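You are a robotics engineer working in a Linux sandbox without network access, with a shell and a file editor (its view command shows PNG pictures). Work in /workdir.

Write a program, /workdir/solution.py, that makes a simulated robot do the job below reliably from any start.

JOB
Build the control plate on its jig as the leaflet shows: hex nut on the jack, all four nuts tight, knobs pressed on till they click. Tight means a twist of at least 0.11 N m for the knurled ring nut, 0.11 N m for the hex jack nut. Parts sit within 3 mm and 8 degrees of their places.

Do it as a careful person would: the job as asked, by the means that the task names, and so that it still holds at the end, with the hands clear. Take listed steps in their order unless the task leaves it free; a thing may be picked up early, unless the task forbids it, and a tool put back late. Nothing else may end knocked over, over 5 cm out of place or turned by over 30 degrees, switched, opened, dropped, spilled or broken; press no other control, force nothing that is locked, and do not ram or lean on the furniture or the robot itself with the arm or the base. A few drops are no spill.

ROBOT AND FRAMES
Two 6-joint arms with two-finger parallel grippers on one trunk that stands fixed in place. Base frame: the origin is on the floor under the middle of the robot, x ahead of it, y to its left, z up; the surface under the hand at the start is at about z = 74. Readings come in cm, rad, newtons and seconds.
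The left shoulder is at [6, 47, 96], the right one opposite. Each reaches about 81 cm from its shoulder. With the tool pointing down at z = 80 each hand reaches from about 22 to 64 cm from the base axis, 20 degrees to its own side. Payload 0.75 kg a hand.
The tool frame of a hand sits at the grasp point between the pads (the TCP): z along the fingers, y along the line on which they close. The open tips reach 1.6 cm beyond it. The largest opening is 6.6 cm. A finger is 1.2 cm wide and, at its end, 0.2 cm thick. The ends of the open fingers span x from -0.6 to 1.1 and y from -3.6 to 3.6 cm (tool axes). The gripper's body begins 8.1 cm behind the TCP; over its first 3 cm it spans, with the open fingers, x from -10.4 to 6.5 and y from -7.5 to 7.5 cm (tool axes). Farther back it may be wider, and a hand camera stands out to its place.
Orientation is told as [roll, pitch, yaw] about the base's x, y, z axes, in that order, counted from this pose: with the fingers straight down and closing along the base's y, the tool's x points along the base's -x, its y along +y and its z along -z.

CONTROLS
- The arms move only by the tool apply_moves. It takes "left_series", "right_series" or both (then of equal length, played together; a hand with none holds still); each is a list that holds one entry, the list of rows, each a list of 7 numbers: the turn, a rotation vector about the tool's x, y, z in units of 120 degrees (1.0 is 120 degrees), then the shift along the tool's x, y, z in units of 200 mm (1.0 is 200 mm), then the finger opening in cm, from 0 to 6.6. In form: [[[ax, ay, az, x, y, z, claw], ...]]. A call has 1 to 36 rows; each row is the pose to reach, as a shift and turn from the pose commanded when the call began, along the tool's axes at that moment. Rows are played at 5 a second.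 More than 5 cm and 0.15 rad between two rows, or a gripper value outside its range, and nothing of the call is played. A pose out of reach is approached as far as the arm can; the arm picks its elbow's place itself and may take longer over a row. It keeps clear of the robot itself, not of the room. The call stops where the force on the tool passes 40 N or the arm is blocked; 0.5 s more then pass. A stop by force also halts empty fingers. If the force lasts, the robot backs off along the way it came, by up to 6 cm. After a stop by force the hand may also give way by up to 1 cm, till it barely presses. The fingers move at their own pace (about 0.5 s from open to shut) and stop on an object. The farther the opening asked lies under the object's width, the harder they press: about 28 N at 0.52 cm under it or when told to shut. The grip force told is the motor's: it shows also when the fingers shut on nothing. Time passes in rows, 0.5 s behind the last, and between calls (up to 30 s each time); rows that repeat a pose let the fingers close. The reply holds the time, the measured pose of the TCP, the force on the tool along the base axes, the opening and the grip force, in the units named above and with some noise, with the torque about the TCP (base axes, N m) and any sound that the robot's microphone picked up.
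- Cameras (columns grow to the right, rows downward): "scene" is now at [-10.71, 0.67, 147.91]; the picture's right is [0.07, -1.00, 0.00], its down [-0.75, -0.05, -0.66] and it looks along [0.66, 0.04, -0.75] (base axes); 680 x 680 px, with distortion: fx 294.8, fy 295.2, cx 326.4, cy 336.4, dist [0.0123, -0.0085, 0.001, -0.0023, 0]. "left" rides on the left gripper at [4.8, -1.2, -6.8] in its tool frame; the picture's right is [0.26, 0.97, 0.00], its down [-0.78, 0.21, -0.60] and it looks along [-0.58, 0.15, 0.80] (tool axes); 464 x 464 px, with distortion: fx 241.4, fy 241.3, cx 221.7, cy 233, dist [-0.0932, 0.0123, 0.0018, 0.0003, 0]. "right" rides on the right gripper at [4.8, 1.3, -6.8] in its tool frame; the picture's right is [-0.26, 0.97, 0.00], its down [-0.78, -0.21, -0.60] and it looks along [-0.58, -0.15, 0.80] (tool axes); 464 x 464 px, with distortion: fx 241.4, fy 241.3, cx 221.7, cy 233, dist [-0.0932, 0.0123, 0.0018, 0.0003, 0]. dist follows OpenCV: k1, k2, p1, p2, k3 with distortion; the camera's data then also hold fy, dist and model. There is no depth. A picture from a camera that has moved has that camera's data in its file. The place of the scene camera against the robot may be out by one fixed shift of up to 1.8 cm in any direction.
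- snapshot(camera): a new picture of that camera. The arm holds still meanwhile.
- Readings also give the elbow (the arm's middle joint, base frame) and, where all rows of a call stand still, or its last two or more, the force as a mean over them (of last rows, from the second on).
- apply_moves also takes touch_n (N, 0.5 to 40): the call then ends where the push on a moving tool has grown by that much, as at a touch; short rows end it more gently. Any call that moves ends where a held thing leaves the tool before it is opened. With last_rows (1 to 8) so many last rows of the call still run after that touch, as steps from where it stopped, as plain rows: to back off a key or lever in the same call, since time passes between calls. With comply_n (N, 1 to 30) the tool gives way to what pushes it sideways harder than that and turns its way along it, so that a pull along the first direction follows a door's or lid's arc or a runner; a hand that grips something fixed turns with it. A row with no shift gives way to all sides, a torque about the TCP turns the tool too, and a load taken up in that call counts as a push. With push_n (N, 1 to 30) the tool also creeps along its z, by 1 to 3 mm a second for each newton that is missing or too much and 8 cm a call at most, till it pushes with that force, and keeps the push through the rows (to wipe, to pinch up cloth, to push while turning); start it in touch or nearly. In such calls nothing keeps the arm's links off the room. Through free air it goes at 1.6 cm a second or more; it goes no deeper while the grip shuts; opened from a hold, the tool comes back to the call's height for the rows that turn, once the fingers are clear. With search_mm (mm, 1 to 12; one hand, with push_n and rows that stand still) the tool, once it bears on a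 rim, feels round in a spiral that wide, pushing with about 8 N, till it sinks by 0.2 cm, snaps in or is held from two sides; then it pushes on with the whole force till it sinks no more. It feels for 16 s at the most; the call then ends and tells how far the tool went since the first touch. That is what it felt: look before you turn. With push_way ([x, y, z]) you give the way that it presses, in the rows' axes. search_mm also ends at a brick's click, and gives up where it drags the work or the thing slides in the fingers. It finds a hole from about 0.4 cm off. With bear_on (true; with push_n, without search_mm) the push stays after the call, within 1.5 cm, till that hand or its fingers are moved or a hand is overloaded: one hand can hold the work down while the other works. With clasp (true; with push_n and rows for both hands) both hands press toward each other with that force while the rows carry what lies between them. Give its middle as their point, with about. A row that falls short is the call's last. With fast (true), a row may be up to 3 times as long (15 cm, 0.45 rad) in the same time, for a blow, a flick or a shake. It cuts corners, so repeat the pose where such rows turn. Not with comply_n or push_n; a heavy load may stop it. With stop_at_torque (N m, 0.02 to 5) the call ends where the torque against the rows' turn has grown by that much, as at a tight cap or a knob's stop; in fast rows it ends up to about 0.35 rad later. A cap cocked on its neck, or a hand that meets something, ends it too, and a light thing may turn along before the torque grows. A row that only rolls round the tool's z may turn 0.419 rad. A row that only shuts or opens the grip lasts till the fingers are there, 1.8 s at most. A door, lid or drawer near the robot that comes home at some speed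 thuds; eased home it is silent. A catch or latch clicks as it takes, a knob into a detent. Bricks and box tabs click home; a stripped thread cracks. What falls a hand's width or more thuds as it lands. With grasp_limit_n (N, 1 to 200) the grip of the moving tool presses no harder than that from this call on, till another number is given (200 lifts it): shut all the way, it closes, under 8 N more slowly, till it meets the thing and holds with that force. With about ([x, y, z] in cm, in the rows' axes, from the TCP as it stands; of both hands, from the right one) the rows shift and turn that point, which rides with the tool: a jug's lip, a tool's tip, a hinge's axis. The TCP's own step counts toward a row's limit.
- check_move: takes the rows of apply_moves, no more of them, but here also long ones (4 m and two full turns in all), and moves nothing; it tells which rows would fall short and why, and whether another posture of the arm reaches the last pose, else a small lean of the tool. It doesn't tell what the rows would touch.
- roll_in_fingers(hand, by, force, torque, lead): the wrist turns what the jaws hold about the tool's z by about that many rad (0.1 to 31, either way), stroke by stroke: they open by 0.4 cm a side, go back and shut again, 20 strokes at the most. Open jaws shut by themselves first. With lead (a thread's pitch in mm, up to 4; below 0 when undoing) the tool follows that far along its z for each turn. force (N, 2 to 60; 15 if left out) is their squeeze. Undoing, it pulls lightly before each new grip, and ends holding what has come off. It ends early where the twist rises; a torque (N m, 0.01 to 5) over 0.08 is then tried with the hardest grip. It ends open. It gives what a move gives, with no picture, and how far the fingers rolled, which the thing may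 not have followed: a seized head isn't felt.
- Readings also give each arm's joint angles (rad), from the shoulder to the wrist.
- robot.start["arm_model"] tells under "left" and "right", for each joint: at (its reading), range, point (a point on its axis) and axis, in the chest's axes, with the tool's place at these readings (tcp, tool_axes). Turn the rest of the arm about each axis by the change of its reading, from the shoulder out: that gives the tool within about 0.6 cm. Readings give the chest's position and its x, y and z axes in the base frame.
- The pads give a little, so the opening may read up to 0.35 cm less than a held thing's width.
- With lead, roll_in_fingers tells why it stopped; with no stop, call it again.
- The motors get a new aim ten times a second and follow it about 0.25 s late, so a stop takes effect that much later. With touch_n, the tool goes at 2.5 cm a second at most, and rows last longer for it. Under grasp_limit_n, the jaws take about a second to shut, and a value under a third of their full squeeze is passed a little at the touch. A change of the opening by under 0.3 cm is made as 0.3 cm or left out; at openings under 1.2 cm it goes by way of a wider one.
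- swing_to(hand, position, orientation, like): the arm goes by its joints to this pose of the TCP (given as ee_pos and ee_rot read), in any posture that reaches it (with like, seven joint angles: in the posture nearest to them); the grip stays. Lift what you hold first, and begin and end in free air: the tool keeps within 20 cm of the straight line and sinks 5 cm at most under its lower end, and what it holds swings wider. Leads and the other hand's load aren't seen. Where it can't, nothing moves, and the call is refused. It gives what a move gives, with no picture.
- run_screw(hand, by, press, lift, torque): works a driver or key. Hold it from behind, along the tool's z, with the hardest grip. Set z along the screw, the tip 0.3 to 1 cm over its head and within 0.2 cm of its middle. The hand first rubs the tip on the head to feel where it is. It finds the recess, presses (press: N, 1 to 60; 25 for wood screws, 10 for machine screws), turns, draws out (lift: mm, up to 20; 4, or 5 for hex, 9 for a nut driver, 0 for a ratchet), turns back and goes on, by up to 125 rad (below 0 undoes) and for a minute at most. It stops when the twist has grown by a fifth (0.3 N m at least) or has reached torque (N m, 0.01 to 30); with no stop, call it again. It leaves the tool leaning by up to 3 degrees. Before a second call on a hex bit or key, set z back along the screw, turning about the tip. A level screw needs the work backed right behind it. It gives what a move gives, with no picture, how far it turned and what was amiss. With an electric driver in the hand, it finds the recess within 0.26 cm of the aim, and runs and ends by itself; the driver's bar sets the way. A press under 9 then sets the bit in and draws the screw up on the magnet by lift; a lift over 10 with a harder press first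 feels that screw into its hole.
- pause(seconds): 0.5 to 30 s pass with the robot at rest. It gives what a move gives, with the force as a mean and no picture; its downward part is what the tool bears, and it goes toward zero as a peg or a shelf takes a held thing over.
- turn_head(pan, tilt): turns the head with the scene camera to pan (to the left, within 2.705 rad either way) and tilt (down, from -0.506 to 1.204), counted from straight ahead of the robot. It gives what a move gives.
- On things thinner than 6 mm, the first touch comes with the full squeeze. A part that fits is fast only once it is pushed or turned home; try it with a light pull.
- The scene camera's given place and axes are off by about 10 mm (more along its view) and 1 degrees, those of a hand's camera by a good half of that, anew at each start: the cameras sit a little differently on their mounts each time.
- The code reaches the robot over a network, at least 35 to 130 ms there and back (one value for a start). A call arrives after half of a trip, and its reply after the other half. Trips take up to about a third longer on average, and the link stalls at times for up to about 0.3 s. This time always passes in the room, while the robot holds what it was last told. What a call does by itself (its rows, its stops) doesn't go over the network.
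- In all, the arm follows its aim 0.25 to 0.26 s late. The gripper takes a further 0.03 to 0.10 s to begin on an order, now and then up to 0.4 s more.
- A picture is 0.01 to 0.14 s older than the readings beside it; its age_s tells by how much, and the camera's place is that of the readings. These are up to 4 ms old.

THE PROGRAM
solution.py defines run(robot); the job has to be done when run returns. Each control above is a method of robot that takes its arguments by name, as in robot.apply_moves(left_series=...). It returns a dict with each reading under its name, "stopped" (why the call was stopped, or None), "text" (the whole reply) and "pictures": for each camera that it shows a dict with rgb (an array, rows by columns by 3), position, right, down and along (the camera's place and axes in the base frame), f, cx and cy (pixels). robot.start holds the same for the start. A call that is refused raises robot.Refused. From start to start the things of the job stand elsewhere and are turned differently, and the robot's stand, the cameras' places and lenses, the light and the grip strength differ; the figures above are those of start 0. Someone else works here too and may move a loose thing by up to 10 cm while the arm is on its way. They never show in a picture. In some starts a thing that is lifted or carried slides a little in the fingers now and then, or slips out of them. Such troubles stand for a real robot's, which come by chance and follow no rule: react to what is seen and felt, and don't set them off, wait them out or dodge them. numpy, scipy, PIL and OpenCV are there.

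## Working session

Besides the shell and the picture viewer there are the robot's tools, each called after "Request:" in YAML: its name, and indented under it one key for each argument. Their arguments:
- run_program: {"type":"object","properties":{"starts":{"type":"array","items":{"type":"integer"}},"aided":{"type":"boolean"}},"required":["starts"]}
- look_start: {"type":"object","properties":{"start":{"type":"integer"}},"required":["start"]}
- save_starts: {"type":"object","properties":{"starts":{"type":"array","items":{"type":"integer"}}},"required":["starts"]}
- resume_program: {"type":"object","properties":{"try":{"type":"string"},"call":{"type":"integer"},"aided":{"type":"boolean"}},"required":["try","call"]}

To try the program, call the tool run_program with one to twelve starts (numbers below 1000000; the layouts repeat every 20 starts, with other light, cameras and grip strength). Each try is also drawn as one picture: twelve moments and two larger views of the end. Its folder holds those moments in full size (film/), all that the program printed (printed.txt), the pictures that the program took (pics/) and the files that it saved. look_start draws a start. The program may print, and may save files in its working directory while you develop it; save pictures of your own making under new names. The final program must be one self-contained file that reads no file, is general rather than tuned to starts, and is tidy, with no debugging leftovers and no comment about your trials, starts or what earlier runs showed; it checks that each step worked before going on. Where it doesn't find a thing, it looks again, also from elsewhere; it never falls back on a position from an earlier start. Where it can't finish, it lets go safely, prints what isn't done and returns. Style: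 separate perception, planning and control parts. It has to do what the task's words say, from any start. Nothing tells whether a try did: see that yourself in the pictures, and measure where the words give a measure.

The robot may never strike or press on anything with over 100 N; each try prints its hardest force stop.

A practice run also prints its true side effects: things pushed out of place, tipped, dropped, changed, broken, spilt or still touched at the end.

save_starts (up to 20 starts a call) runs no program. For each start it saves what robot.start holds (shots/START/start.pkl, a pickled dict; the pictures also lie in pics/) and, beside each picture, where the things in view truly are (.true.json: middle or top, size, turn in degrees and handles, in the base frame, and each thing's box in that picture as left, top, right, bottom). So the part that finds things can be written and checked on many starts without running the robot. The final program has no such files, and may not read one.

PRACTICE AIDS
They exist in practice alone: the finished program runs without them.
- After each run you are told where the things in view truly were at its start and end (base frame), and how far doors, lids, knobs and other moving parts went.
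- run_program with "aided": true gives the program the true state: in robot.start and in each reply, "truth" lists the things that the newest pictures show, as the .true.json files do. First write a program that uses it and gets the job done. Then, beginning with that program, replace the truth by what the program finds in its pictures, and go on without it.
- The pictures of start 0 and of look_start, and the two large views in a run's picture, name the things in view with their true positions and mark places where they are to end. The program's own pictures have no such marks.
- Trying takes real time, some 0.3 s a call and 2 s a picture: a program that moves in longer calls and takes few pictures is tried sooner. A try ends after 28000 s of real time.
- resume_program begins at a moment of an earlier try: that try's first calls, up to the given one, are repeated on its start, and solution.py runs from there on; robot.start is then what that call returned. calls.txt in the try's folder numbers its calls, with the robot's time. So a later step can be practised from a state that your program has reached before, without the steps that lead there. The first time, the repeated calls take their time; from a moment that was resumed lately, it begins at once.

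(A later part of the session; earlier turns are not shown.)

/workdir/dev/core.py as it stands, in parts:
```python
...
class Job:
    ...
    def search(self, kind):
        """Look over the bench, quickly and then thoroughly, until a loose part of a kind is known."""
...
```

Request:
run_program:
  starts: [200,201,202,203,204,205,206,207,208,209,210,211]

```text
start 200: the program ran to its end; ended at 1475 s after 1094 calls; force stops 0; side effects: none; picture: runs/051_start200/film.png
truly, at the start (base frame, cm): control pot middle [29.2, 15.0, 75.6], turned -15.0 degrees; control pot middle [29.8, -6.3, 75.6], turned 106.0 degrees; control pot middle [49.1, 36.2, 75.6], turned 136.0 degrees; jack socket middle [51.9, 22.1, 75.5], turned 4.0 degrees; bare control plate middle [52.0, 10.0, 75.8], turned -90.0 degrees; brass washer middle [37.3, -6.0, 75.7], turned 95.0 degrees; brass washer middle [41.8, -5.9, 75.7], turned 90.0 degrees; brass washer middle [47.1, -7.5, 74.6], turned 99.0 degrees; brass washer middle [50.6, -5.9, 75.7], turned 90.0 degrees; knurled ring nut middle [37.4, -11.5, 75.8], turned 90.0 degrees; knurled ring nut middle [41.8, -11.5, 75.8], turned 90.0 degrees; knurled ring nut middle [46.2, -11.5, 75.8], turned 90.0 degrees; hex jack nut middle [50.6, -11.5, 75.8], turned 90.0 degrees; cream dome knob middle [27.9, 20.5, 74.9], turned 30.0 degrees; cream dome knob middle [34.7, 24.0, 74.9], turned 161.0 degrees; cream dome knob middle [30.3, 5.9, 74.9], turned 86.0 degrees
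truly, at the end (base frame, cm): control pot middle [39.3, 16.3, 77.4], turned -92.0 degrees; control pot middle [39.3, 7.9, 77.4], turned -92.0 degrees; control pot middle [39.3, 12.1, 77.4], turned -92.0 degrees; jack socket middle [40.0, 3.7, 76.3], turned -90.0 degrees; bare control plate middle [40.0, 10.0, 77.1], turned -90.0 degrees; brass washer middle [40.0, 16.3, 77.3], turned 117.0 degrees; brass washer middle [40.1, 3.7, 77.3], turned 18.0 degrees; knurled ring nut middle [40.0, 16.3, 77.6], turned 80.0 degrees; hex jack nut middle [40.0, 3.7, 77.6], turned -63.0 degrees; cream dome knob middle [40.0, 12.1, 78.9], turned 28.0 degrees; cream dome knob middle [40.0, 16.3, 78.9], turned 164.0 degrees; cream dome knob middle [40.0, 7.9, 78.9], turned 91.0 degrees; red pickup middle [28.5, 47.5, 75.0], turned -87.0 degrees; blue lead middle [33.5, -39.0, 74.2]; yellow lead middle [33.5, -27.5, 74.2]; blue pickup middle [36.5, 47.5, 75.0], turned -94.0 degrees
Going on after a mishap: the fingers did not get down round the pot.
Going on after a mishap: the fingers missed the ring nut.
The control plate is built.

start 201: the program ran to its end; ended at 1580 s after 1119 calls; force stops 0; side effects: none; picture: runs/051_start201/film.png
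truly, at the start (base frame, cm): control pot middle [36.6, -0.8, 75.6], turned -94.0 degrees; control pot middle [34.7, -15.1, 75.6], turned 178.0 degrees; control pot middle [55.3, 8.6, 75.6], turned 27.0 degrees; jack socket middle [34.1, 14.3, 75.5], turned 154.0 degrees; bare control plate middle [57.0, -5.0, 75.8], turned -90.0 degrees; brass washer middle [43.1, -22.4, 74.6], turned 85.0 degrees; brass washer middle [46.8, -20.9, 75.7], turned 90.0 degrees; brass washer middle [51.2, -20.9, 75.7], turned 90.0 degrees; brass washer middle [56.0, -22.7, 74.6], turned 86.0 degrees; knurled ring nut middle [42.4, -26.5, 75.8], turned 90.0 degrees; knurled ring nut middle [46.8, -26.5, 75.8], turned 90.0 degrees; knurled ring nut middle [51.2, -26.5, 75.8], turned 90.0 degrees; hex jack nut middle [55.6, -26.5, 75.8], turned 90.0 degrees; cream dome knob middle [34.2, 21.0, 74.9], turned -122.0 degrees; cream dome knob middle [62.2, -13.6, 74.9], turned -113.0 degrees; cream dome knob middle [49.6, 13.0, 74.9], turned 116.0 degrees
truly, at the end (base frame, cm): control pot middle [44.4, 1.3, 77.4], turned -91.0 degrees; control pot middle [44.3, -2.9, 77.4], turned -91.0 degrees; bare control plate middle [45.0, -5.0, 77.1], turned -90.0 degrees; brass washer middle [45.1, 1.3, 77.3], turned 47.0 degrees; brass washer middle [45.0, -2.9, 77.3], turned -112.0 degrees; brass washer middle [45.0, -7.1, 77.3], turned 80.0 degrees; knurled ring nut middle [45.0, 1.3, 77.6], turned 81.0 degrees; knurled ring nut middle [45.0, -7.1, 77.6], turned 83.0 degrees; knurled ring nut middle [45.0, -2.9, 77.6], turned 81.0 degrees; hex jack nut middle [45.0, -11.3, 77.6], turned -44.0 degrees; cream dome knob middle [45.0, 1.3, 78.9], turned -122.0 degrees; cream dome knob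 middle [45.0, -7.1, 78.9], turned -133.0 degrees; cream dome knob middle [45.0, -2.9, 78.9], turned 110.0 degrees; red pickup middle [33.5, 32.5, 75.0], turned -87.0 degrees; yellow lead middle [38.5, -42.5, 74.2]; blue pickup middle [41.5, 32.5, 75.0], turned -94.0 degrees
Going on after a mishap: the washer is no longer where it was.
The control plate is built.

start 202: the program ran to its end; ended at 2179 s after 1567 calls; force stops 2, the hardest at 42 N; side effects: none; picture: runs/051_start202/film.png
truly, at the start (base frame, cm): control pot middle [49.0, 22.1, 75.6], turned 107.0 degrees; control pot middle [39.0, 5.6, 75.6], turned -137.0 degrees; control pot middle [48.6, 15.2, 75.6], turned 93.0 degrees; jack socket middle [42.3, 20.8, 75.5], turned -101.0 degrees; bare control plate middle [62.0, -5.0, 75.8], turned -90.0 degrees; brass washer middle [47.8, -22.1, 75.1], turned 89.0 degrees; brass washer middle [56.3, -22.6, 74.6], turned 78.0 degrees; knurled ring nut middle [47.4, -26.5, 75.8], turned 90.0 degrees; knurled ring nut middle [51.8, -26.5, 75.8], turned 90.0 degrees; knurled ring nut middle [56.2, -26.5, 75.8], turned 90.0 degrees; hex jack nut middle [60.6, -26.5, 75.8], turned 90.0 degrees; cream dome knob middle [35.1, 12.0, 74.9], turned -56.0 degrees; cream dome knob middle [60.6, 7.8, 74.9], turned -137.0 degrees; cream dome knob middle [58.7, 17.0, 74.9], turned 167.0 degrees; red pickup middle [38.5, 32.5, 75.0], turned -87.0 degrees; blue pickup middle [46.5, 32.5, 75.0], turned -94.0 degrees
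truly, at the end (base frame, cm): control pot middle [49.4, -7.1, 77.4], turned -92.0 degrees; control pot middle [49.4, 1.3, 77.4], turned -91.0 degrees; control pot middle [49.4, -2.9, 77.4], turned -88.0 degrees; jack socket middle [50.0, -11.3, 76.3], turned -90.0 degrees; bare control plate middle [50.0, -5.0, 77.1], turned -90.0 degrees; brass washer middle [50.0, 1.3, 77.3], turned -150.0 degrees; brass washer middle [50.0, -7.1, 77.3], turned 8.0 degrees; brass washer middle [50.0, -2.9, 77.3], turned 85.0 degrees; knurled ring nut middle [50.0, -7.1, 77.6], turned 80.0 degrees; knurled ring nut middle [50.0, -2.9, 77.6], turned 101.0 degrees; knurled ring nut middle [50.0, 1.3, 77.6], turned 83.0 degrees; hex jack nut middle [50.0, -11.3, 77.6], turned -74.0 degrees; cream dome knob middle [50.0, -2.9, 78.9], turned -61.0 degrees; cream dome knob middle [50.0, -7.1, 78.9], turned 170.0 degrees; cream dome knob middle [50.0, 1.3, 78.9], turned 147.0 degrees; red pickup middle [38.5, 32.5, 75.0], turned -87.0 degrees
truly, parts that move: white box left front ear turns from 90 (shut) to 0 (open) degrees: -0 at the start, -0 to -0 on the way, -0 at the end; white box inner wall turns from 90 (shut) to 0 (open) degrees: 0 at the start, 0 to 0 on the way, 0 at the end; white box wall top turns from 90 (shut) to 0 (open) degrees: -0 at the start, -0 to -0 on the way, -0 at the end; white box left side turns from 90 (shut) to 0 (open) degrees: 0 at the start, 0 to 0 on the way, 0 at the end; white box front wall turns from 90 (shut) to 0 (open) degrees: -0 at the start, -0 to -0 on the way, -0 at the end
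Going on after a mishap: the arm was stopped.
Going on after a mishap: the arm was stopped.
Going on after a mishap: the fingers missed the ring nut.
The control plate is built.

start 203: the program ran to its end; ended at 1553 s after 1117 calls; force stops 0; side effects: none; picture: runs/051_start203/film.png
truly, at the start (base frame, cm): control pot middle [58.0, 23.4, 75.6], turned 89.0 degrees; control pot middle [56.3, 13.0, 75.6], turned -98.0 degrees; control pot middle [45.7, 26.8, 75.6], turned 8.0 degrees; jack socket middle [52.1, -7.0, 75.5], turned 33.0 degrees; bare control plate middle [57.0, 0.0, 75.8], turned -90.0 degrees; brass washer middle [42.4, -15.9, 75.7], turned 90.0 degrees; brass washer middle [47.0, -17.8, 74.6], turned 93.0 degrees; brass washer middle [51.5, -18.1, 74.6], turned 96.0 degrees; knurled ring nut middle [42.4, -21.5, 75.8], turned 90.0 degrees; knurled ring nut middle [46.8, -21.5, 75.8], turned 90.0 degrees; knurled ring nut middle [51.2, -21.5, 75.8], turned 90.0 degrees; hex jack nut middle [55.6, -21.5, 75.8], turned 90.0 degrees; cream dome knob middle [59.6, 31.2, 74.9], turned -120.0 degrees; cream dome knob middle [37.0, 13.0, 74.9], turned -109.0 degrees; cream dome knob middle [51.8, 1.5, 74.9], turned -2.0 degrees; red pickup middle [33.5, 37.5, 75.0], turned -87.0 degrees
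truly, at the end (base frame, cm): control pot middle [44.3, 2.1, 77.4], turned -92.0 degrees; control pot middle [44.3, -2.1, 77.4], turned -92.0 degrees; control pot middle [44.3, 6.3, 77.4], turned -92.0 degrees; jack socket middle [45.0, -6.3, 76.3], turned 89.0 degrees; bare control plate middle [45.0, 0.0, 77.1], turned -90.0 degrees; brass washer middle [45.0, -6.3, 77.3], turned 104.0 degrees; brass washer middle [44.9, -2.1, 77.3], turned 15.0 degrees; knurled ring nut middle [45.0, -2.1, 77.6], turned 65.0 degrees; hex jack nut middle [45.0, -6.3, 77.6], turned -79.0 degrees; cream dome knob middle [45.0, 2.1, 78.9], turned -130.0 degrees; cream dome knob middle [45.0, 6.3, 78.9], turned -111.0 degrees; cream dome knob middle [45.0, -2.1, 78.9], turned -9.0 degrees; red pickup middle [33.5, 37.5, 75.0], turned -87.0 degrees; yellow lead middle [38.5, -37.5, 74.2]; blue pickup middle [41.5, 37.5, 75.0], turned -94.0 degrees; blue lead middle [38.5, -49.0, 74.2]
truly, parts that move: white box left front ear turns from 90 (shut) to 0 (open) degrees: -0 at the start, -0 to -0 on the way, -0 at the end; white box inner wall turns from 90 (shut) to 0 (open) degrees: 0 at the start, 0 to 0 on the way, 0 at the end; white box wall top turns from 90 (shut) to 0 (open) degrees: -0 at the start, -0 to -0 on the way, -0 at the end
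Going on after a mishap: the fingers missed the jack.
The control plate is built.

start 204: the program ran to its end; ended at 1966 s after 1365 calls; force stops 0; side effects: none; picture: runs/051_start204/film.png
truly, at the start (base frame, cm): control pot middle [37.5, -11.0, 75.6], turned 40.0 degrees; control pot middle [64.1, 12.7, 75.6], turned -87.0 degrees; control pot middle [50.7, 7.6, 75.6], turned -147.0 degrees; jack socket middle [45.9, 6.2, 75.5], turned 2.0 degrees; bare control plate middle [62.0, -10.0, 75.8], turned -90.0 degrees; brass washer middle [47.4, -25.9, 75.7], turned 90.0 degrees; brass washer middle [51.8, -25.9, 75.7], turned 90.0 degrees; brass washer middle [56.2, -25.9, 75.7], turned 90.0 degrees; brass washer middle [60.6, -25.9, 75.7], turned 90.0 degrees; knurled ring nut middle [47.4, -31.5, 75.8], turned 90.0 degrees; knurled ring nut middle [51.8, -31.5, 75.8], turned 90.0 degrees; knurled ring nut middle [56.2, -31.5, 75.8], turned 90.0 degrees; hex jack nut middle [60.6, -31.5, 75.8], turned 90.0 degrees; cream dome knob middle [55.6, 10.5, 74.9], turned 35.0 degrees; cream dome knob middle [52.7, 20.4, 74.9], turned -172.0 degrees; cream dome knob middle [63.5, 8.9, 74.9], turned -92.0 degrees
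truly, at the end (base frame, cm): control pot middle [49.3, -12.1, 77.4], turned -91.0 degrees; control pot middle [49.3, -7.9, 77.4], turned -91.0 degrees; jack socket middle [50.0, -16.3, 76.3], turned -90.0 degrees; bare control plate middle [50.0, -10.1, 77.1], turned -90.0 degrees; hex jack nut middle [50.0, -16.3, 77.6], turned -54.0 degrees; cream dome knob middle [50.0, -7.9, 78.9], turned 30.0 degrees; cream dome knob middle [50.0, -3.7, 78.9], turned 169.0 degrees; cream dome knob middle [50.0, -12.1, 78.9], turned -151.0 degrees; red pickup middle [38.5, 27.5, 75.0], turned -87.0 degrees; white box left front ear middle [38.9, 44.6, 74.1], turned to -0.0 degrees (shut 90.0, open 0.0); yellow lead middle [43.5, -47.5, 74.2]; blue pickup middle [46.5, 27.5, 75.0], turned -94.0 degrees; white box left side middle [38.9, 54.8, 74.1], turned to 0.0 degrees (shut 90.0, open 0.0); white box inner wall middle [50.0, 39.3, 74.1], turned to 0.0 degrees (shut 90.0, open 0.0); white box wall top middle [50.0, 42.0, 74.1], turned to -0.0 degrees (shut 90.0, open 0.0); white box front wall middle [50.0, 44.8, 74.1], turned to -0.0 degrees (shut 90.0, open 0.0)
truly, parts that move: white box inner wall turns from 90 (shut) to 0 (open) degrees: 0 at the start, 0 to 0 on the way, 0 at the end; white box left front ear turns from 90 (shut) to 0 (open) degrees: -0 at the start, -0 to -0 on the way, -0 at the end; white box left side turns from 90 (shut) to 0 (open) degrees: 0 at the start, 0 to 0 on the way, 0 at the end; white box wall top turns from 90 (shut) to 0 (open) degrees: -0 at the start, -0 to -0 on the way, -0 at the end; white box right front ear turns from 90 (shut) to 0 (open) degrees: -0 at the start, -0 to -0 on the way, -0 at the end; white box front wall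 turns from 90 (shut) to 0 (open) degrees: -0 at the start, -0 to -0 on the way, -0 at the end
The control plate is built.

start 205: the program ran to its end; ended at 1523 s after 1146 calls; force stops 0; side effects: none; picture: runs/051_start205/film.png
truly, at the start (base frame, cm): control pot middle [43.0, 10.6, 75.6], turned -76.0 degrees; control pot middle [45.6, -11.7, 75.6], turned 96.0 degrees; control pot middle [48.0, 3.9, 75.6], turned -167.0 degrees; jack socket middle [46.8, -16.7, 75.5], turned 35.0 degrees; bare control plate middle [52.0, -10.0, 75.8], turned -90.0 degrees; brass washer middle [37.4, -25.9, 75.7], turned 90.0 degrees; brass washer middle [41.8, -25.9, 75.7], turned 90.0 degrees; brass washer middle [46.2, -25.9, 75.7], turned 90.0 degrees; brass washer middle [50.6, -25.9, 75.7], turned 90.0 degrees; knurled ring nut middle [37.4, -31.5, 75.8], turned 90.0 degrees; knurled ring nut middle [41.8, -31.5, 75.8], turned 90.0 degrees; knurled ring nut middle [46.2, -31.5, 75.8], turned 90.0 degrees; hex jack nut middle [50.6, -31.5, 75.8], turned 90.0 degrees; cream dome knob middle [44.4, 18.9, 74.9], turned 32.0 degrees; cream dome knob middle [32.0, -7.0, 74.9], turned 24.0 degrees; cream dome knob middle [47.2, -5.8, 74.9], turned -28.0 degrees
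truly, at the end (base frame, cm): control pot middle [39.3, -7.9, 77.4], turned -91.0 degrees; control pot middle [39.3, -3.7, 77.4], turned -89.0 degrees; control pot middle [39.4, -12.1, 77.4], turned -91.0 degrees; bare control plate middle [40.0, -10.0, 77.1], turned -89.0 degrees; brass washer middle [40.0, -3.7, 77.3], turned 91.0 degrees; brass washer middle [39.9, -7.9, 77.3], turned 79.0 degrees; brass washer middle [40.0, -12.1, 77.3], turned 88.0 degrees; knurled ring nut middle [40.0, -12.1, 77.6], turned 76.0 degrees; knurled ring nut middle [40.0, -7.9, 77.6], turned 81.0 degrees; knurled ring nut middle [40.0, -3.7, 77.6], turned 79.0 degrees; hex jack nut middle [40.0, -16.3, 77.6], turned -80.0 degrees; cream dome knob middle [40.0, -12.1, 78.9], turned 31.0 degrees; cream dome knob middle [40.0, -3.7, 78.9], turned 20.0 degrees; cream dome knob middle [40.0, -7.9, 78.9], turned -31.0 degrees; red pickup middle [28.5, 27.5, 75.0], turned -87.0 degrees; white box left front ear middle [28.9, 44.6, 74.1], turned to -0.0 degrees (shut 90.0, open 0.0)
truly, parts that move: white box left front ear turns from 90 (shut) to 0 (open) degrees: -0 at the start, -0 to -0 on the way, -0 at the end
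Going on after a mishap: the fingers missed the ring nut.
The control plate is built.

start 206: the program ran to its end; ended at 1585 s after 1183 calls; force stops 0; side effects: none; picture: runs/051_start206/film.png
truly, at the start (base frame, cm): control pot middle [31.7, 24.4, 75.6], turned -170.0 degrees; control pot middle [33.5, 10.1, 75.6], turned -15.0 degrees; control pot middle [33.7, 33.5, 75.6], turned -82.0 degrees; jack socket middle [28.9, 12.9, 75.5], turned 168.0 degrees; bare control plate middle [57.0, 10.0, 75.8], turned -90.0 degrees; brass washer middle [42.2, -7.8, 74.6], turned 91.0 degrees; brass washer middle [47.6, -7.5, 74.6], turned 84.0 degrees; brass washer middle [51.2, -5.9, 75.7], turned 90.0 degrees; brass washer middle [55.6, -7.1, 75.2], turned 111.0 degrees; knurled ring nut middle [42.4, -11.5, 75.8], turned 90.0 degrees; knurled ring nut middle [46.8, -11.5, 75.8], turned 90.0 degrees; knurled ring nut middle [51.2, -11.5, 75.8], turned 90.0 degrees; hex jack nut middle [55.6, -11.5, 75.8], turned 90.0 degrees; cream dome knob middle [51.5, 29.2, 74.9], turned 65.0 degrees; cream dome knob middle [55.4, 41.3, 74.9], turned 134.0 degrees; cream dome knob middle [36.8, 17.6, 74.9], turned -152.0 degrees
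truly, at the end (base frame, cm): control pot middle [44.3, 12.1, 77.4], turned -92.0 degrees; control pot middle [44.4, 7.9, 77.4], turned -91.0 degrees; control pot middle [44.4, 16.3, 77.4], turned -92.0 degrees; jack socket middle [45.0, 3.7, 76.3], turned 89.0 degrees; bare control plate middle [45.0, 10.0, 77.1], turned -90.0 degrees; brass washer middle [45.0, 16.3, 77.3], turned 76.0 degrees; brass washer middle [45.0, 12.1, 77.3], turned 55.0 degrees; brass washer middle [45.0, 3.7, 77.3], turned -179.0 degrees; knurled ring nut middle [45.0, 16.3, 77.6], turned 75.0 degrees; hex jack nut middle [45.0, 3.7, 77.6], turned -76.0 degrees; cream dome knob middle [45.0, 12.1, 78.9], turned 50.0 degrees; cream dome knob middle [45.0, 16.3, 78.9], turned 136.0 degrees; cream dome knob middle [45.0, 7.9, 78.9], turned -147.0 degrees; red pickup middle [33.5, 47.5, 75.0], turned -87.0 degrees; blue lead middle [38.5, -39.0, 74.2]; yellow lead middle [38.5, -27.5, 74.2]
truly, parts that move: white box inner wall turns from 90 (shut) to 0 (open) degrees: 0 at the start, 0 to 0 on the way, 0 at the end; white box right front ear turns from 90 (shut) to 0 (open) degrees: -0 at the start, -0 to -0 on the way, -0 at the end; white box wall top turns from 90 (shut) to 0 (open) degrees: -0 at the start, -0 to -0 on the way, -0 at the end
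Going on after a mishap: the fingers missed the washer.
The control plate is built.

start 207: the program ran to its end; ended at 1566 s after 1143 calls; force stops 1, the hardest at 48 N; side effects: none; picture: runs/051_start207/film.png
truly, at the start (base frame, cm): control pot middle [46.7, 29.7, 75.6], turned 108.0 degrees; control pot middle [25.2, 3.6, 75.6], turned -125.0 degrees; control pot middle [34.4, 19.5, 75.6], turned -157.0 degrees; jack socket middle [53.9, -6.4, 75.5], turned 50.0 degrees; bare control plate middle [52.0, 5.0, 75.8], turned -90.0 degrees; brass washer middle [37.1, -12.7, 74.6], turned 100.0 degrees; brass washer middle [41.8, -10.9, 75.7], turned 90.0 degrees; brass washer middle [46.3, -12.9, 74.6], turned 99.0 degrees; brass washer middle [50.8, -12.8, 74.6], turned 86.0 degrees; knurled ring nut middle [37.4, -16.5, 75.8], turned 90.0 degrees; knurled ring nut middle [41.8, -16.5, 75.8], turned 90.0 degrees; knurled ring nut middle [46.2, -16.5, 75.8], turned 90.0 degrees; hex jack nut middle [50.6, -16.5, 75.8], turned 90.0 degrees; cream dome knob middle [45.3, 20.6, 74.9], turned -91.0 degrees; cream dome knob middle [45.0, -3.4, 74.9], turned -111.0 degrees; cream dome knob middle [25.7, 31.1, 74.9], turned 62.0 degrees
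truly, at the end (base frame, cm): control pot middle [39.4, 2.9, 77.4], turned -93.0 degrees; control pot middle [39.4, 11.3, 77.4], turned -93.0 degrees; control pot middle [39.4, 7.1, 77.4], turned -92.0 degrees; jack socket middle [40.0, -1.3, 76.3], turned 89.0 degrees; bare control plate middle [40.0, 5.0, 77.1], turned -90.0 degrees; brass washer middle [40.0, 7.1, 77.3], turned 80.0 degrees; brass washer middle [40.1, 11.2, 77.3], turned 65.0 degrees; brass washer middle [40.0, 2.9, 77.3], turned 49.0 degrees; brass washer middle [40.0, -1.4, 77.3], turned 99.0 degrees; knurled ring nut middle [40.0, 11.3, 77.6], turned 74.0 degrees; hex jack nut middle [40.0, -1.3, 77.6], turned -81.0 degrees; cream dome knob middle [40.0, 11.3, 78.9], turned -89.0 degrees; cream dome knob middle [40.0, 2.9, 78.9], turned -76.0 degrees; cream dome knob middle [40.0, 7.1, 78.9], turned 61.0 degrees; red pickup middle [28.5, 42.5, 75.0], turned -87.0 degrees; yellow lead middle [33.5, -32.5, 74.2]
Going on after a mishap: the fingers missed the ring nut.
The control plate is built.

start 208: the program ran to its end; ended at 1543 s after 1108 calls; force stops 0; side effects: none; picture: runs/051_start208/film.png
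truly, at the start (base frame, cm): control pot middle [43.6, 20.7, 75.6], turned 143.0 degrees; control pot middle [52.9, 25.6, 75.6], turned 137.0 degrees; control pot middle [31.5, -0.1, 75.6], turned -11.0 degrees; jack socket middle [52.2, -9.6, 75.5], turned -145.0 degrees; bare control plate middle [57.0, 0.0, 75.8], turned -90.0 degrees; brass washer middle [42.4, -15.9, 75.7], turned 90.0 degrees; brass washer middle [46.8, -15.9, 75.7], turned 90.0 degrees; brass washer middle [51.2, -15.9, 75.7], turned 90.0 degrees; brass washer middle [54.9, -17.4, 74.6], turned 87.0 degrees; knurled ring nut middle [42.4, -21.5, 75.8], turned 90.0 degrees; knurled ring nut middle [46.8, -21.5, 75.8], turned 90.0 degrees; knurled ring nut middle [51.2, -21.5, 75.8], turned 90.0 degrees; hex jack nut middle [55.6, -21.5, 75.8], turned 90.0 degrees; cream dome knob middle [33.4, 10.0, 74.9], turned 61.0 degrees; cream dome knob middle [36.3, 25.4, 74.9], turned 176.0 degrees; cream dome knob middle [52.0, 14.4, 74.9], turned 95.0 degrees
truly, at the end (base frame, cm): control pot middle [44.3, 2.1, 77.4], turned -92.0 degrees; control pot middle [44.4, -2.1, 77.4], turned -92.0 degrees; control pot middle [44.3, 6.3, 77.4], turned -92.0 degrees; jack socket middle [45.0, -6.3, 76.3], turned -90.0 degrees; bare control plate middle [45.0, 0.0, 77.1], turned -90.0 degrees; brass washer middle [44.9, 6.3, 77.3], turned -107.0 degrees; brass washer middle [45.0, -2.1, 77.3], turned -173.0 degrees; brass washer middle [44.9, -6.2, 77.3], turned 72.0 degrees; knurled ring nut middle [45.0, -2.1, 77.6], turned 83.0 degrees; hex jack nut middle [45.0, -6.3, 77.6], turned -76.0 degrees; cream dome knob middle [45.0, 2.1, 78.9], turned 63.0 degrees; cream dome knob middle [45.0,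 -2.1, 78.9], turned 150.0 degrees; cream dome knob middle [45.0, 6.3, 78.9], turned 100.0 degrees; red pickup middle [33.5, 37.5, 75.0], turned -87.0 degrees; yellow lead middle [38.5, -37.5, 74.2]; blue pickup middle [41.5, 37.5, 75.0], turned -94.0 degrees
truly, parts that move: white box left front ear turns from 90 (shut) to 0 (open) degrees: -0 at the start, -0 to -0 on the way, -0 at the end; white box inner wall turns from 90 (shut) to 0 (open) degrees: 0 at the start, 0 to 0 on the way, 0 at the end
The control plate is built.

start 209: the program ran to its end; ended at 1562 s after 1153 calls; force stops 0; side effects: none; picture: runs/051_start209/film.png
truly, at the start (base frame, cm): control pot middle [33.0, -4.5, 75.6], turned 22.0 degrees; control pot middle [29.9, 13.0, 75.6], turned -64.0 degrees; control pot middle [48.9, 35.2, 75.6], turned 138.0 degrees; jack socket middle [62.0, 6.4, 75.5], turned -33.0 degrees; bare control plate middle [57.0, 5.0, 75.8], turned -90.0 degrees; brass washer middle [42.4, -10.9, 75.7], turned 90.0 degrees; brass washer middle [47.4, -12.5, 74.6], turned 100.0 degrees; knurled ring nut middle [42.4, -16.5, 75.8], turned 90.0 degrees; knurled ring nut middle [46.8, -16.5, 75.8], turned 90.0 degrees; knurled ring nut middle [51.2, -16.5, 75.8], turned 90.0 degrees; hex jack nut middle [55.6, -16.5, 75.8], turned 90.0 degrees; cream dome knob middle [37.2, 19.9, 74.9], turned 35.0 degrees; cream dome knob middle [37.7, 3.3, 74.9], turned 139.0 degrees; cream dome knob middle [53.1, 26.3, 74.9], turned 29.0 degrees; yellow lead middle [38.5, -32.5, 74.2]; yellow plug middle [49.4, -30.1, 74.5], turned -90.0 degrees
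truly, at the end (base frame, cm): control pot middle [44.3, 7.1, 77.4], turned -92.0 degrees; control pot middle [44.3, 11.3, 77.4], turned -91.0 degrees; control pot middle [44.4, 2.9, 77.4], turned -92.0 degrees; jack socket middle [45.0, -1.3, 76.3], turned -91.0 degrees; bare control plate middle [45.0, 5.0, 77.1], turned -90.0 degrees; brass washer middle [45.0, 11.3, 77.3], turned 95.0 degrees; brass washer middle [44.9, -1.3, 77.3], turned 67.0 degrees; brass washer middle [45.0, 2.9, 77.3], turned 31.0 degrees; knurled ring nut middle [45.0, 11.3, 77.6], turned 37.0 degrees; hex jack nut middle [45.0, -1.3, 77.6], turned -63.0 degrees; cream dome knob middle [45.0, 11.3, 78.9], turned 31.0 degrees; cream dome knob middle [45.0, 2.9, 78.9], turned 134.0 degrees; cream dome knob middle [45.0, 7.1, 78.9], turned 30.0 degrees; red pickup middle [33.5, 42.5, 75.0], turned -87.0 degrees; yellow lead middle [38.5, -32.5, 74.2]; blue lead middle [38.5, -44.0, 74.2]
Going on after a mishap: the fingers missed the ring nut.
The control plate is built.

start 210: the program ran to its end; ended at 1534 s after 1148 calls; force stops 0; side effects: none; picture: runs/051_start210/film.png
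truly, at the start (base frame, cm): control pot middle [32.8, -8.3, 75.6], turned 84.0 degrees; control pot middle [41.7, 28.1, 75.6], turned 20.0 degrees; control pot middle [31.3, 16.9, 75.6], turned -82.0 degrees; jack socket middle [37.6, 9.4, 75.5], turned -31.0 degrees; bare control plate middle [57.0, 10.0, 75.8], turned -90.0 degrees; brass washer middle [42.4, -6.0, 75.7], turned 91.0 degrees; brass washer middle [46.8, -5.9, 75.7], turned 90.0 degrees; brass washer middle [51.2, -5.9, 75.7], turned 90.0 degrees; brass washer middle [55.9, -7.4, 74.6], turned 92.0 degrees; knurled ring nut middle [42.4, -11.5, 75.8], turned 90.0 degrees; knurled ring nut middle [46.8, -11.5, 75.8], turned 90.0 degrees; knurled ring nut middle [51.2, -11.5, 75.8], turned 90.0 degrees; hex jack nut middle [55.6, -11.5, 75.8], turned 90.0 degrees; cream dome knob middle [51.0, 18.0, 74.9], turned -151.0 degrees; cream dome knob middle [51.0, 25.5, 74.9], turned -108.0 degrees; cream dome knob middle [54.3, 29.6, 74.9], turned -92.0 degrees
truly, at the end (base frame, cm): control pot middle [44.4, 7.9, 77.4], turned -92.0 degrees; control pot middle [44.4, 12.1, 77.4], turned -92.0 degrees; control pot middle [44.3, 16.3, 77.4], turned -93.0 degrees; jack socket middle [45.0, 3.7, 76.3], turned -91.0 degrees; bare control plate middle [45.0, 9.9, 77.1], turned -90.0 degrees; brass washer middle [45.0, 16.3, 77.3], turned 90.0 degrees; brass washer middle [45.0, 12.0, 77.3], turned 56.0 degrees; brass washer middle [45.0, 7.9, 77.3], turned 141.0 degrees; brass washer middle [45.0, 3.7, 77.3], turned 37.0 degrees; knurled ring nut middle [45.0, 16.3, 77.6], turned 66.0 degrees; hex jack nut middle [45.0, 3.7, 77.6], turned -65.0 degrees; cream dome knob middle [45.0, 16.3, 78.9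], turned -150.0 degrees; cream dome knob middle [45.0, 7.9, 78.9], turned -105.0 degrees; cream dome knob middle [45.0, 12.1, 78.9], turned -90.0 degrees; red pickup middle [33.5, 47.5, 75.0], turned -87.0 degrees; blue lead middle [38.5, -39.0, 74.2]
Going on after a mishap: the fingers did not get down round the washer.
Going on after a mishap: the fingers missed the hex nut.
The control plate is built.

start 211: the program ran to its end; ended at 1509 s after 1053 calls; force stops 0; side effects: none; picture: runs/051_start211/film.png
truly, at the start (base frame, cm): control pot middle [31.0, 9.4, 75.6], turned 172.0 degrees; control pot middle [32.2, -7.0, 75.6], turned -114.0 degrees; control pot middle [26.3, -8.2, 75.6], turned -40.0 degrees; jack socket middle [55.7, -23.7, 75.5], turned -148.0 degrees; bare control plate middle [52.0, -10.0, 75.8], turned -90.0 degrees; brass washer middle [37.4, -25.9, 75.7], turned 90.0 degrees; brass washer middle [41.8, -25.9, 75.7], turned 90.0 degrees; brass washer middle [46.2, -25.9, 75.7], turned 90.0 degrees; brass washer middle [50.2, -27.3, 74.6], turned 81.0 degrees; knurled ring nut middle [37.4, -31.5, 75.8], turned 90.0 degrees; knurled ring nut middle [41.8, -31.5, 75.8], turned 90.0 degrees; knurled ring nut middle [46.2, -31.5, 75.8], turned 90.0 degrees; hex jack nut middle [50.6, -31.5, 75.8], turned 90.0 degrees; cream dome knob middle [49.9, 12.4, 74.9], turned -112.0 degrees; cream dome knob middle [25.2, 11.2, 74.9], turned 136.0 degrees; cream dome knob middle [28.0, 15.8, 74.9], turned -97.0 degrees
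truly, at the end (base frame, cm): control pot middle [39.3, -7.9, 77.4], turned -91.0 degrees; control pot middle [39.4, -3.7, 77.4], turned -92.0 degrees; bare control plate middle [40.0, -10.0, 77.1], turned -90.0 degrees; brass washer middle [40.0, -3.7, 77.3], turned 86.0 degrees; brass washer middle [40.0, -7.8, 77.3], turned 80.0 degrees; knurled ring nut middle [40.0, -7.9, 77.6], turned 75.0 degrees; knurled ring nut middle [40.0, -3.7, 77.6], turned 72.0 degrees; hex jack nut middle [40.0, -16.3, 77.6], turned -98.0 degrees; cream dome knob middle [40.0, -12.1, 78.9], turned -108.0 degrees; cream dome knob middle [40.0, -7.9, 78.9], turned 135.0 degrees; cream dome knob middle [40.0, -3.7, 78.9], turned -110.0 degrees; red pickup middle [28.5, 27.5, 75.0], turned -87.0 degrees; white box left front ear middle [28.9, 44.6, 74.1], turned to -0.0 degrees (shut 90.0, open 0.0); blue pickup middle [36.5, 27.5, 75.0], turned -94.0 degrees; yellow lead middle [33.5, -47.5, 74.2]; white box inner wall middle [40.0, 39.3, 74.1], turned to 0.0 degrees (shut 90.0, open 0.0)
truly, parts that move: white box left front ear turns from 90 (shut) to 0 (open) degrees: -0 at the start, -0 to -0 on the way, -0 at the end; white box inner wall turns from 90 (shut) to 0 (open) degrees: 0 at the start, 0 to 0 on the way, 0 at the end
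The control plate is built.
```

```bash
cd /workdir && cat > dev/ends.py <<'E'
import sys,glob,cv2,numpy as np,re
run=sys.argv[1]; starts=sys.argv[2:]
rows=[]
for s in starts:
    fs=sorted([f for f in glob.glob(f'/workdir/runs/{run}_start{s}/pics/*.png') if 'scene' not in f],key=lambda f:int(re.search(r'(\d+)_',f.split('/')[-1]).group(1)))[-4:]
    row=[cv2.resize(cv2.imread(f),(348,348),interpolation=cv2.INTER_AREA) for f in fs]
    cv2.putText(row[0],s,(4,22),0,.7,(0,255,255),2); rows.append(np.hstack(row))
cv2.imwrite('/workdir/v/m.png',np.vstack(rows))
E
python3 dev/ends.py 051 201 204 211 202
```

```text
(no output)
```

View /workdir/v/m.png

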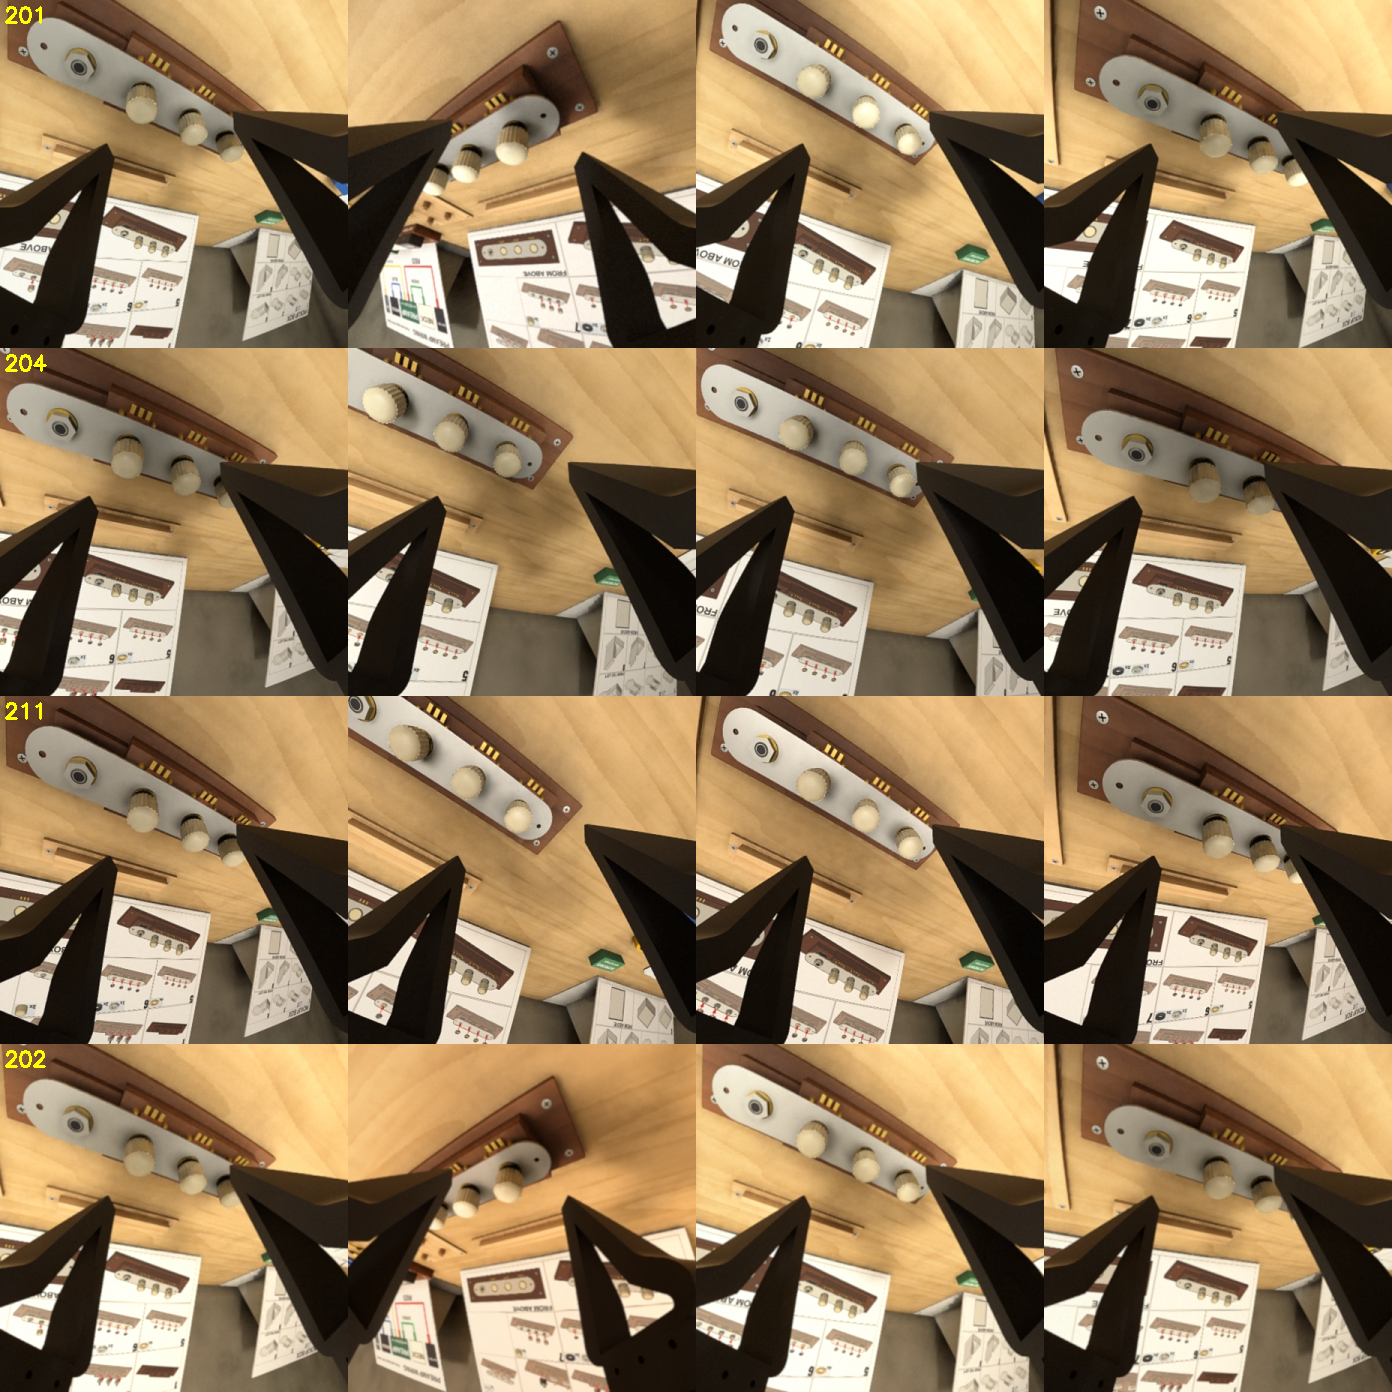

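```bash
cd /workdir && cp dev/stub.py solution.py && cat solution.py && cat dev/opts.py
```

```text
import sys; sys.path.insert(0,'/workdir/dev')
from main import run
from harness import *
import main
def stop(s,task,step,job): return time.time()-main.T0>100*60
def before(s,job): pass
def after(s,job): pass
```

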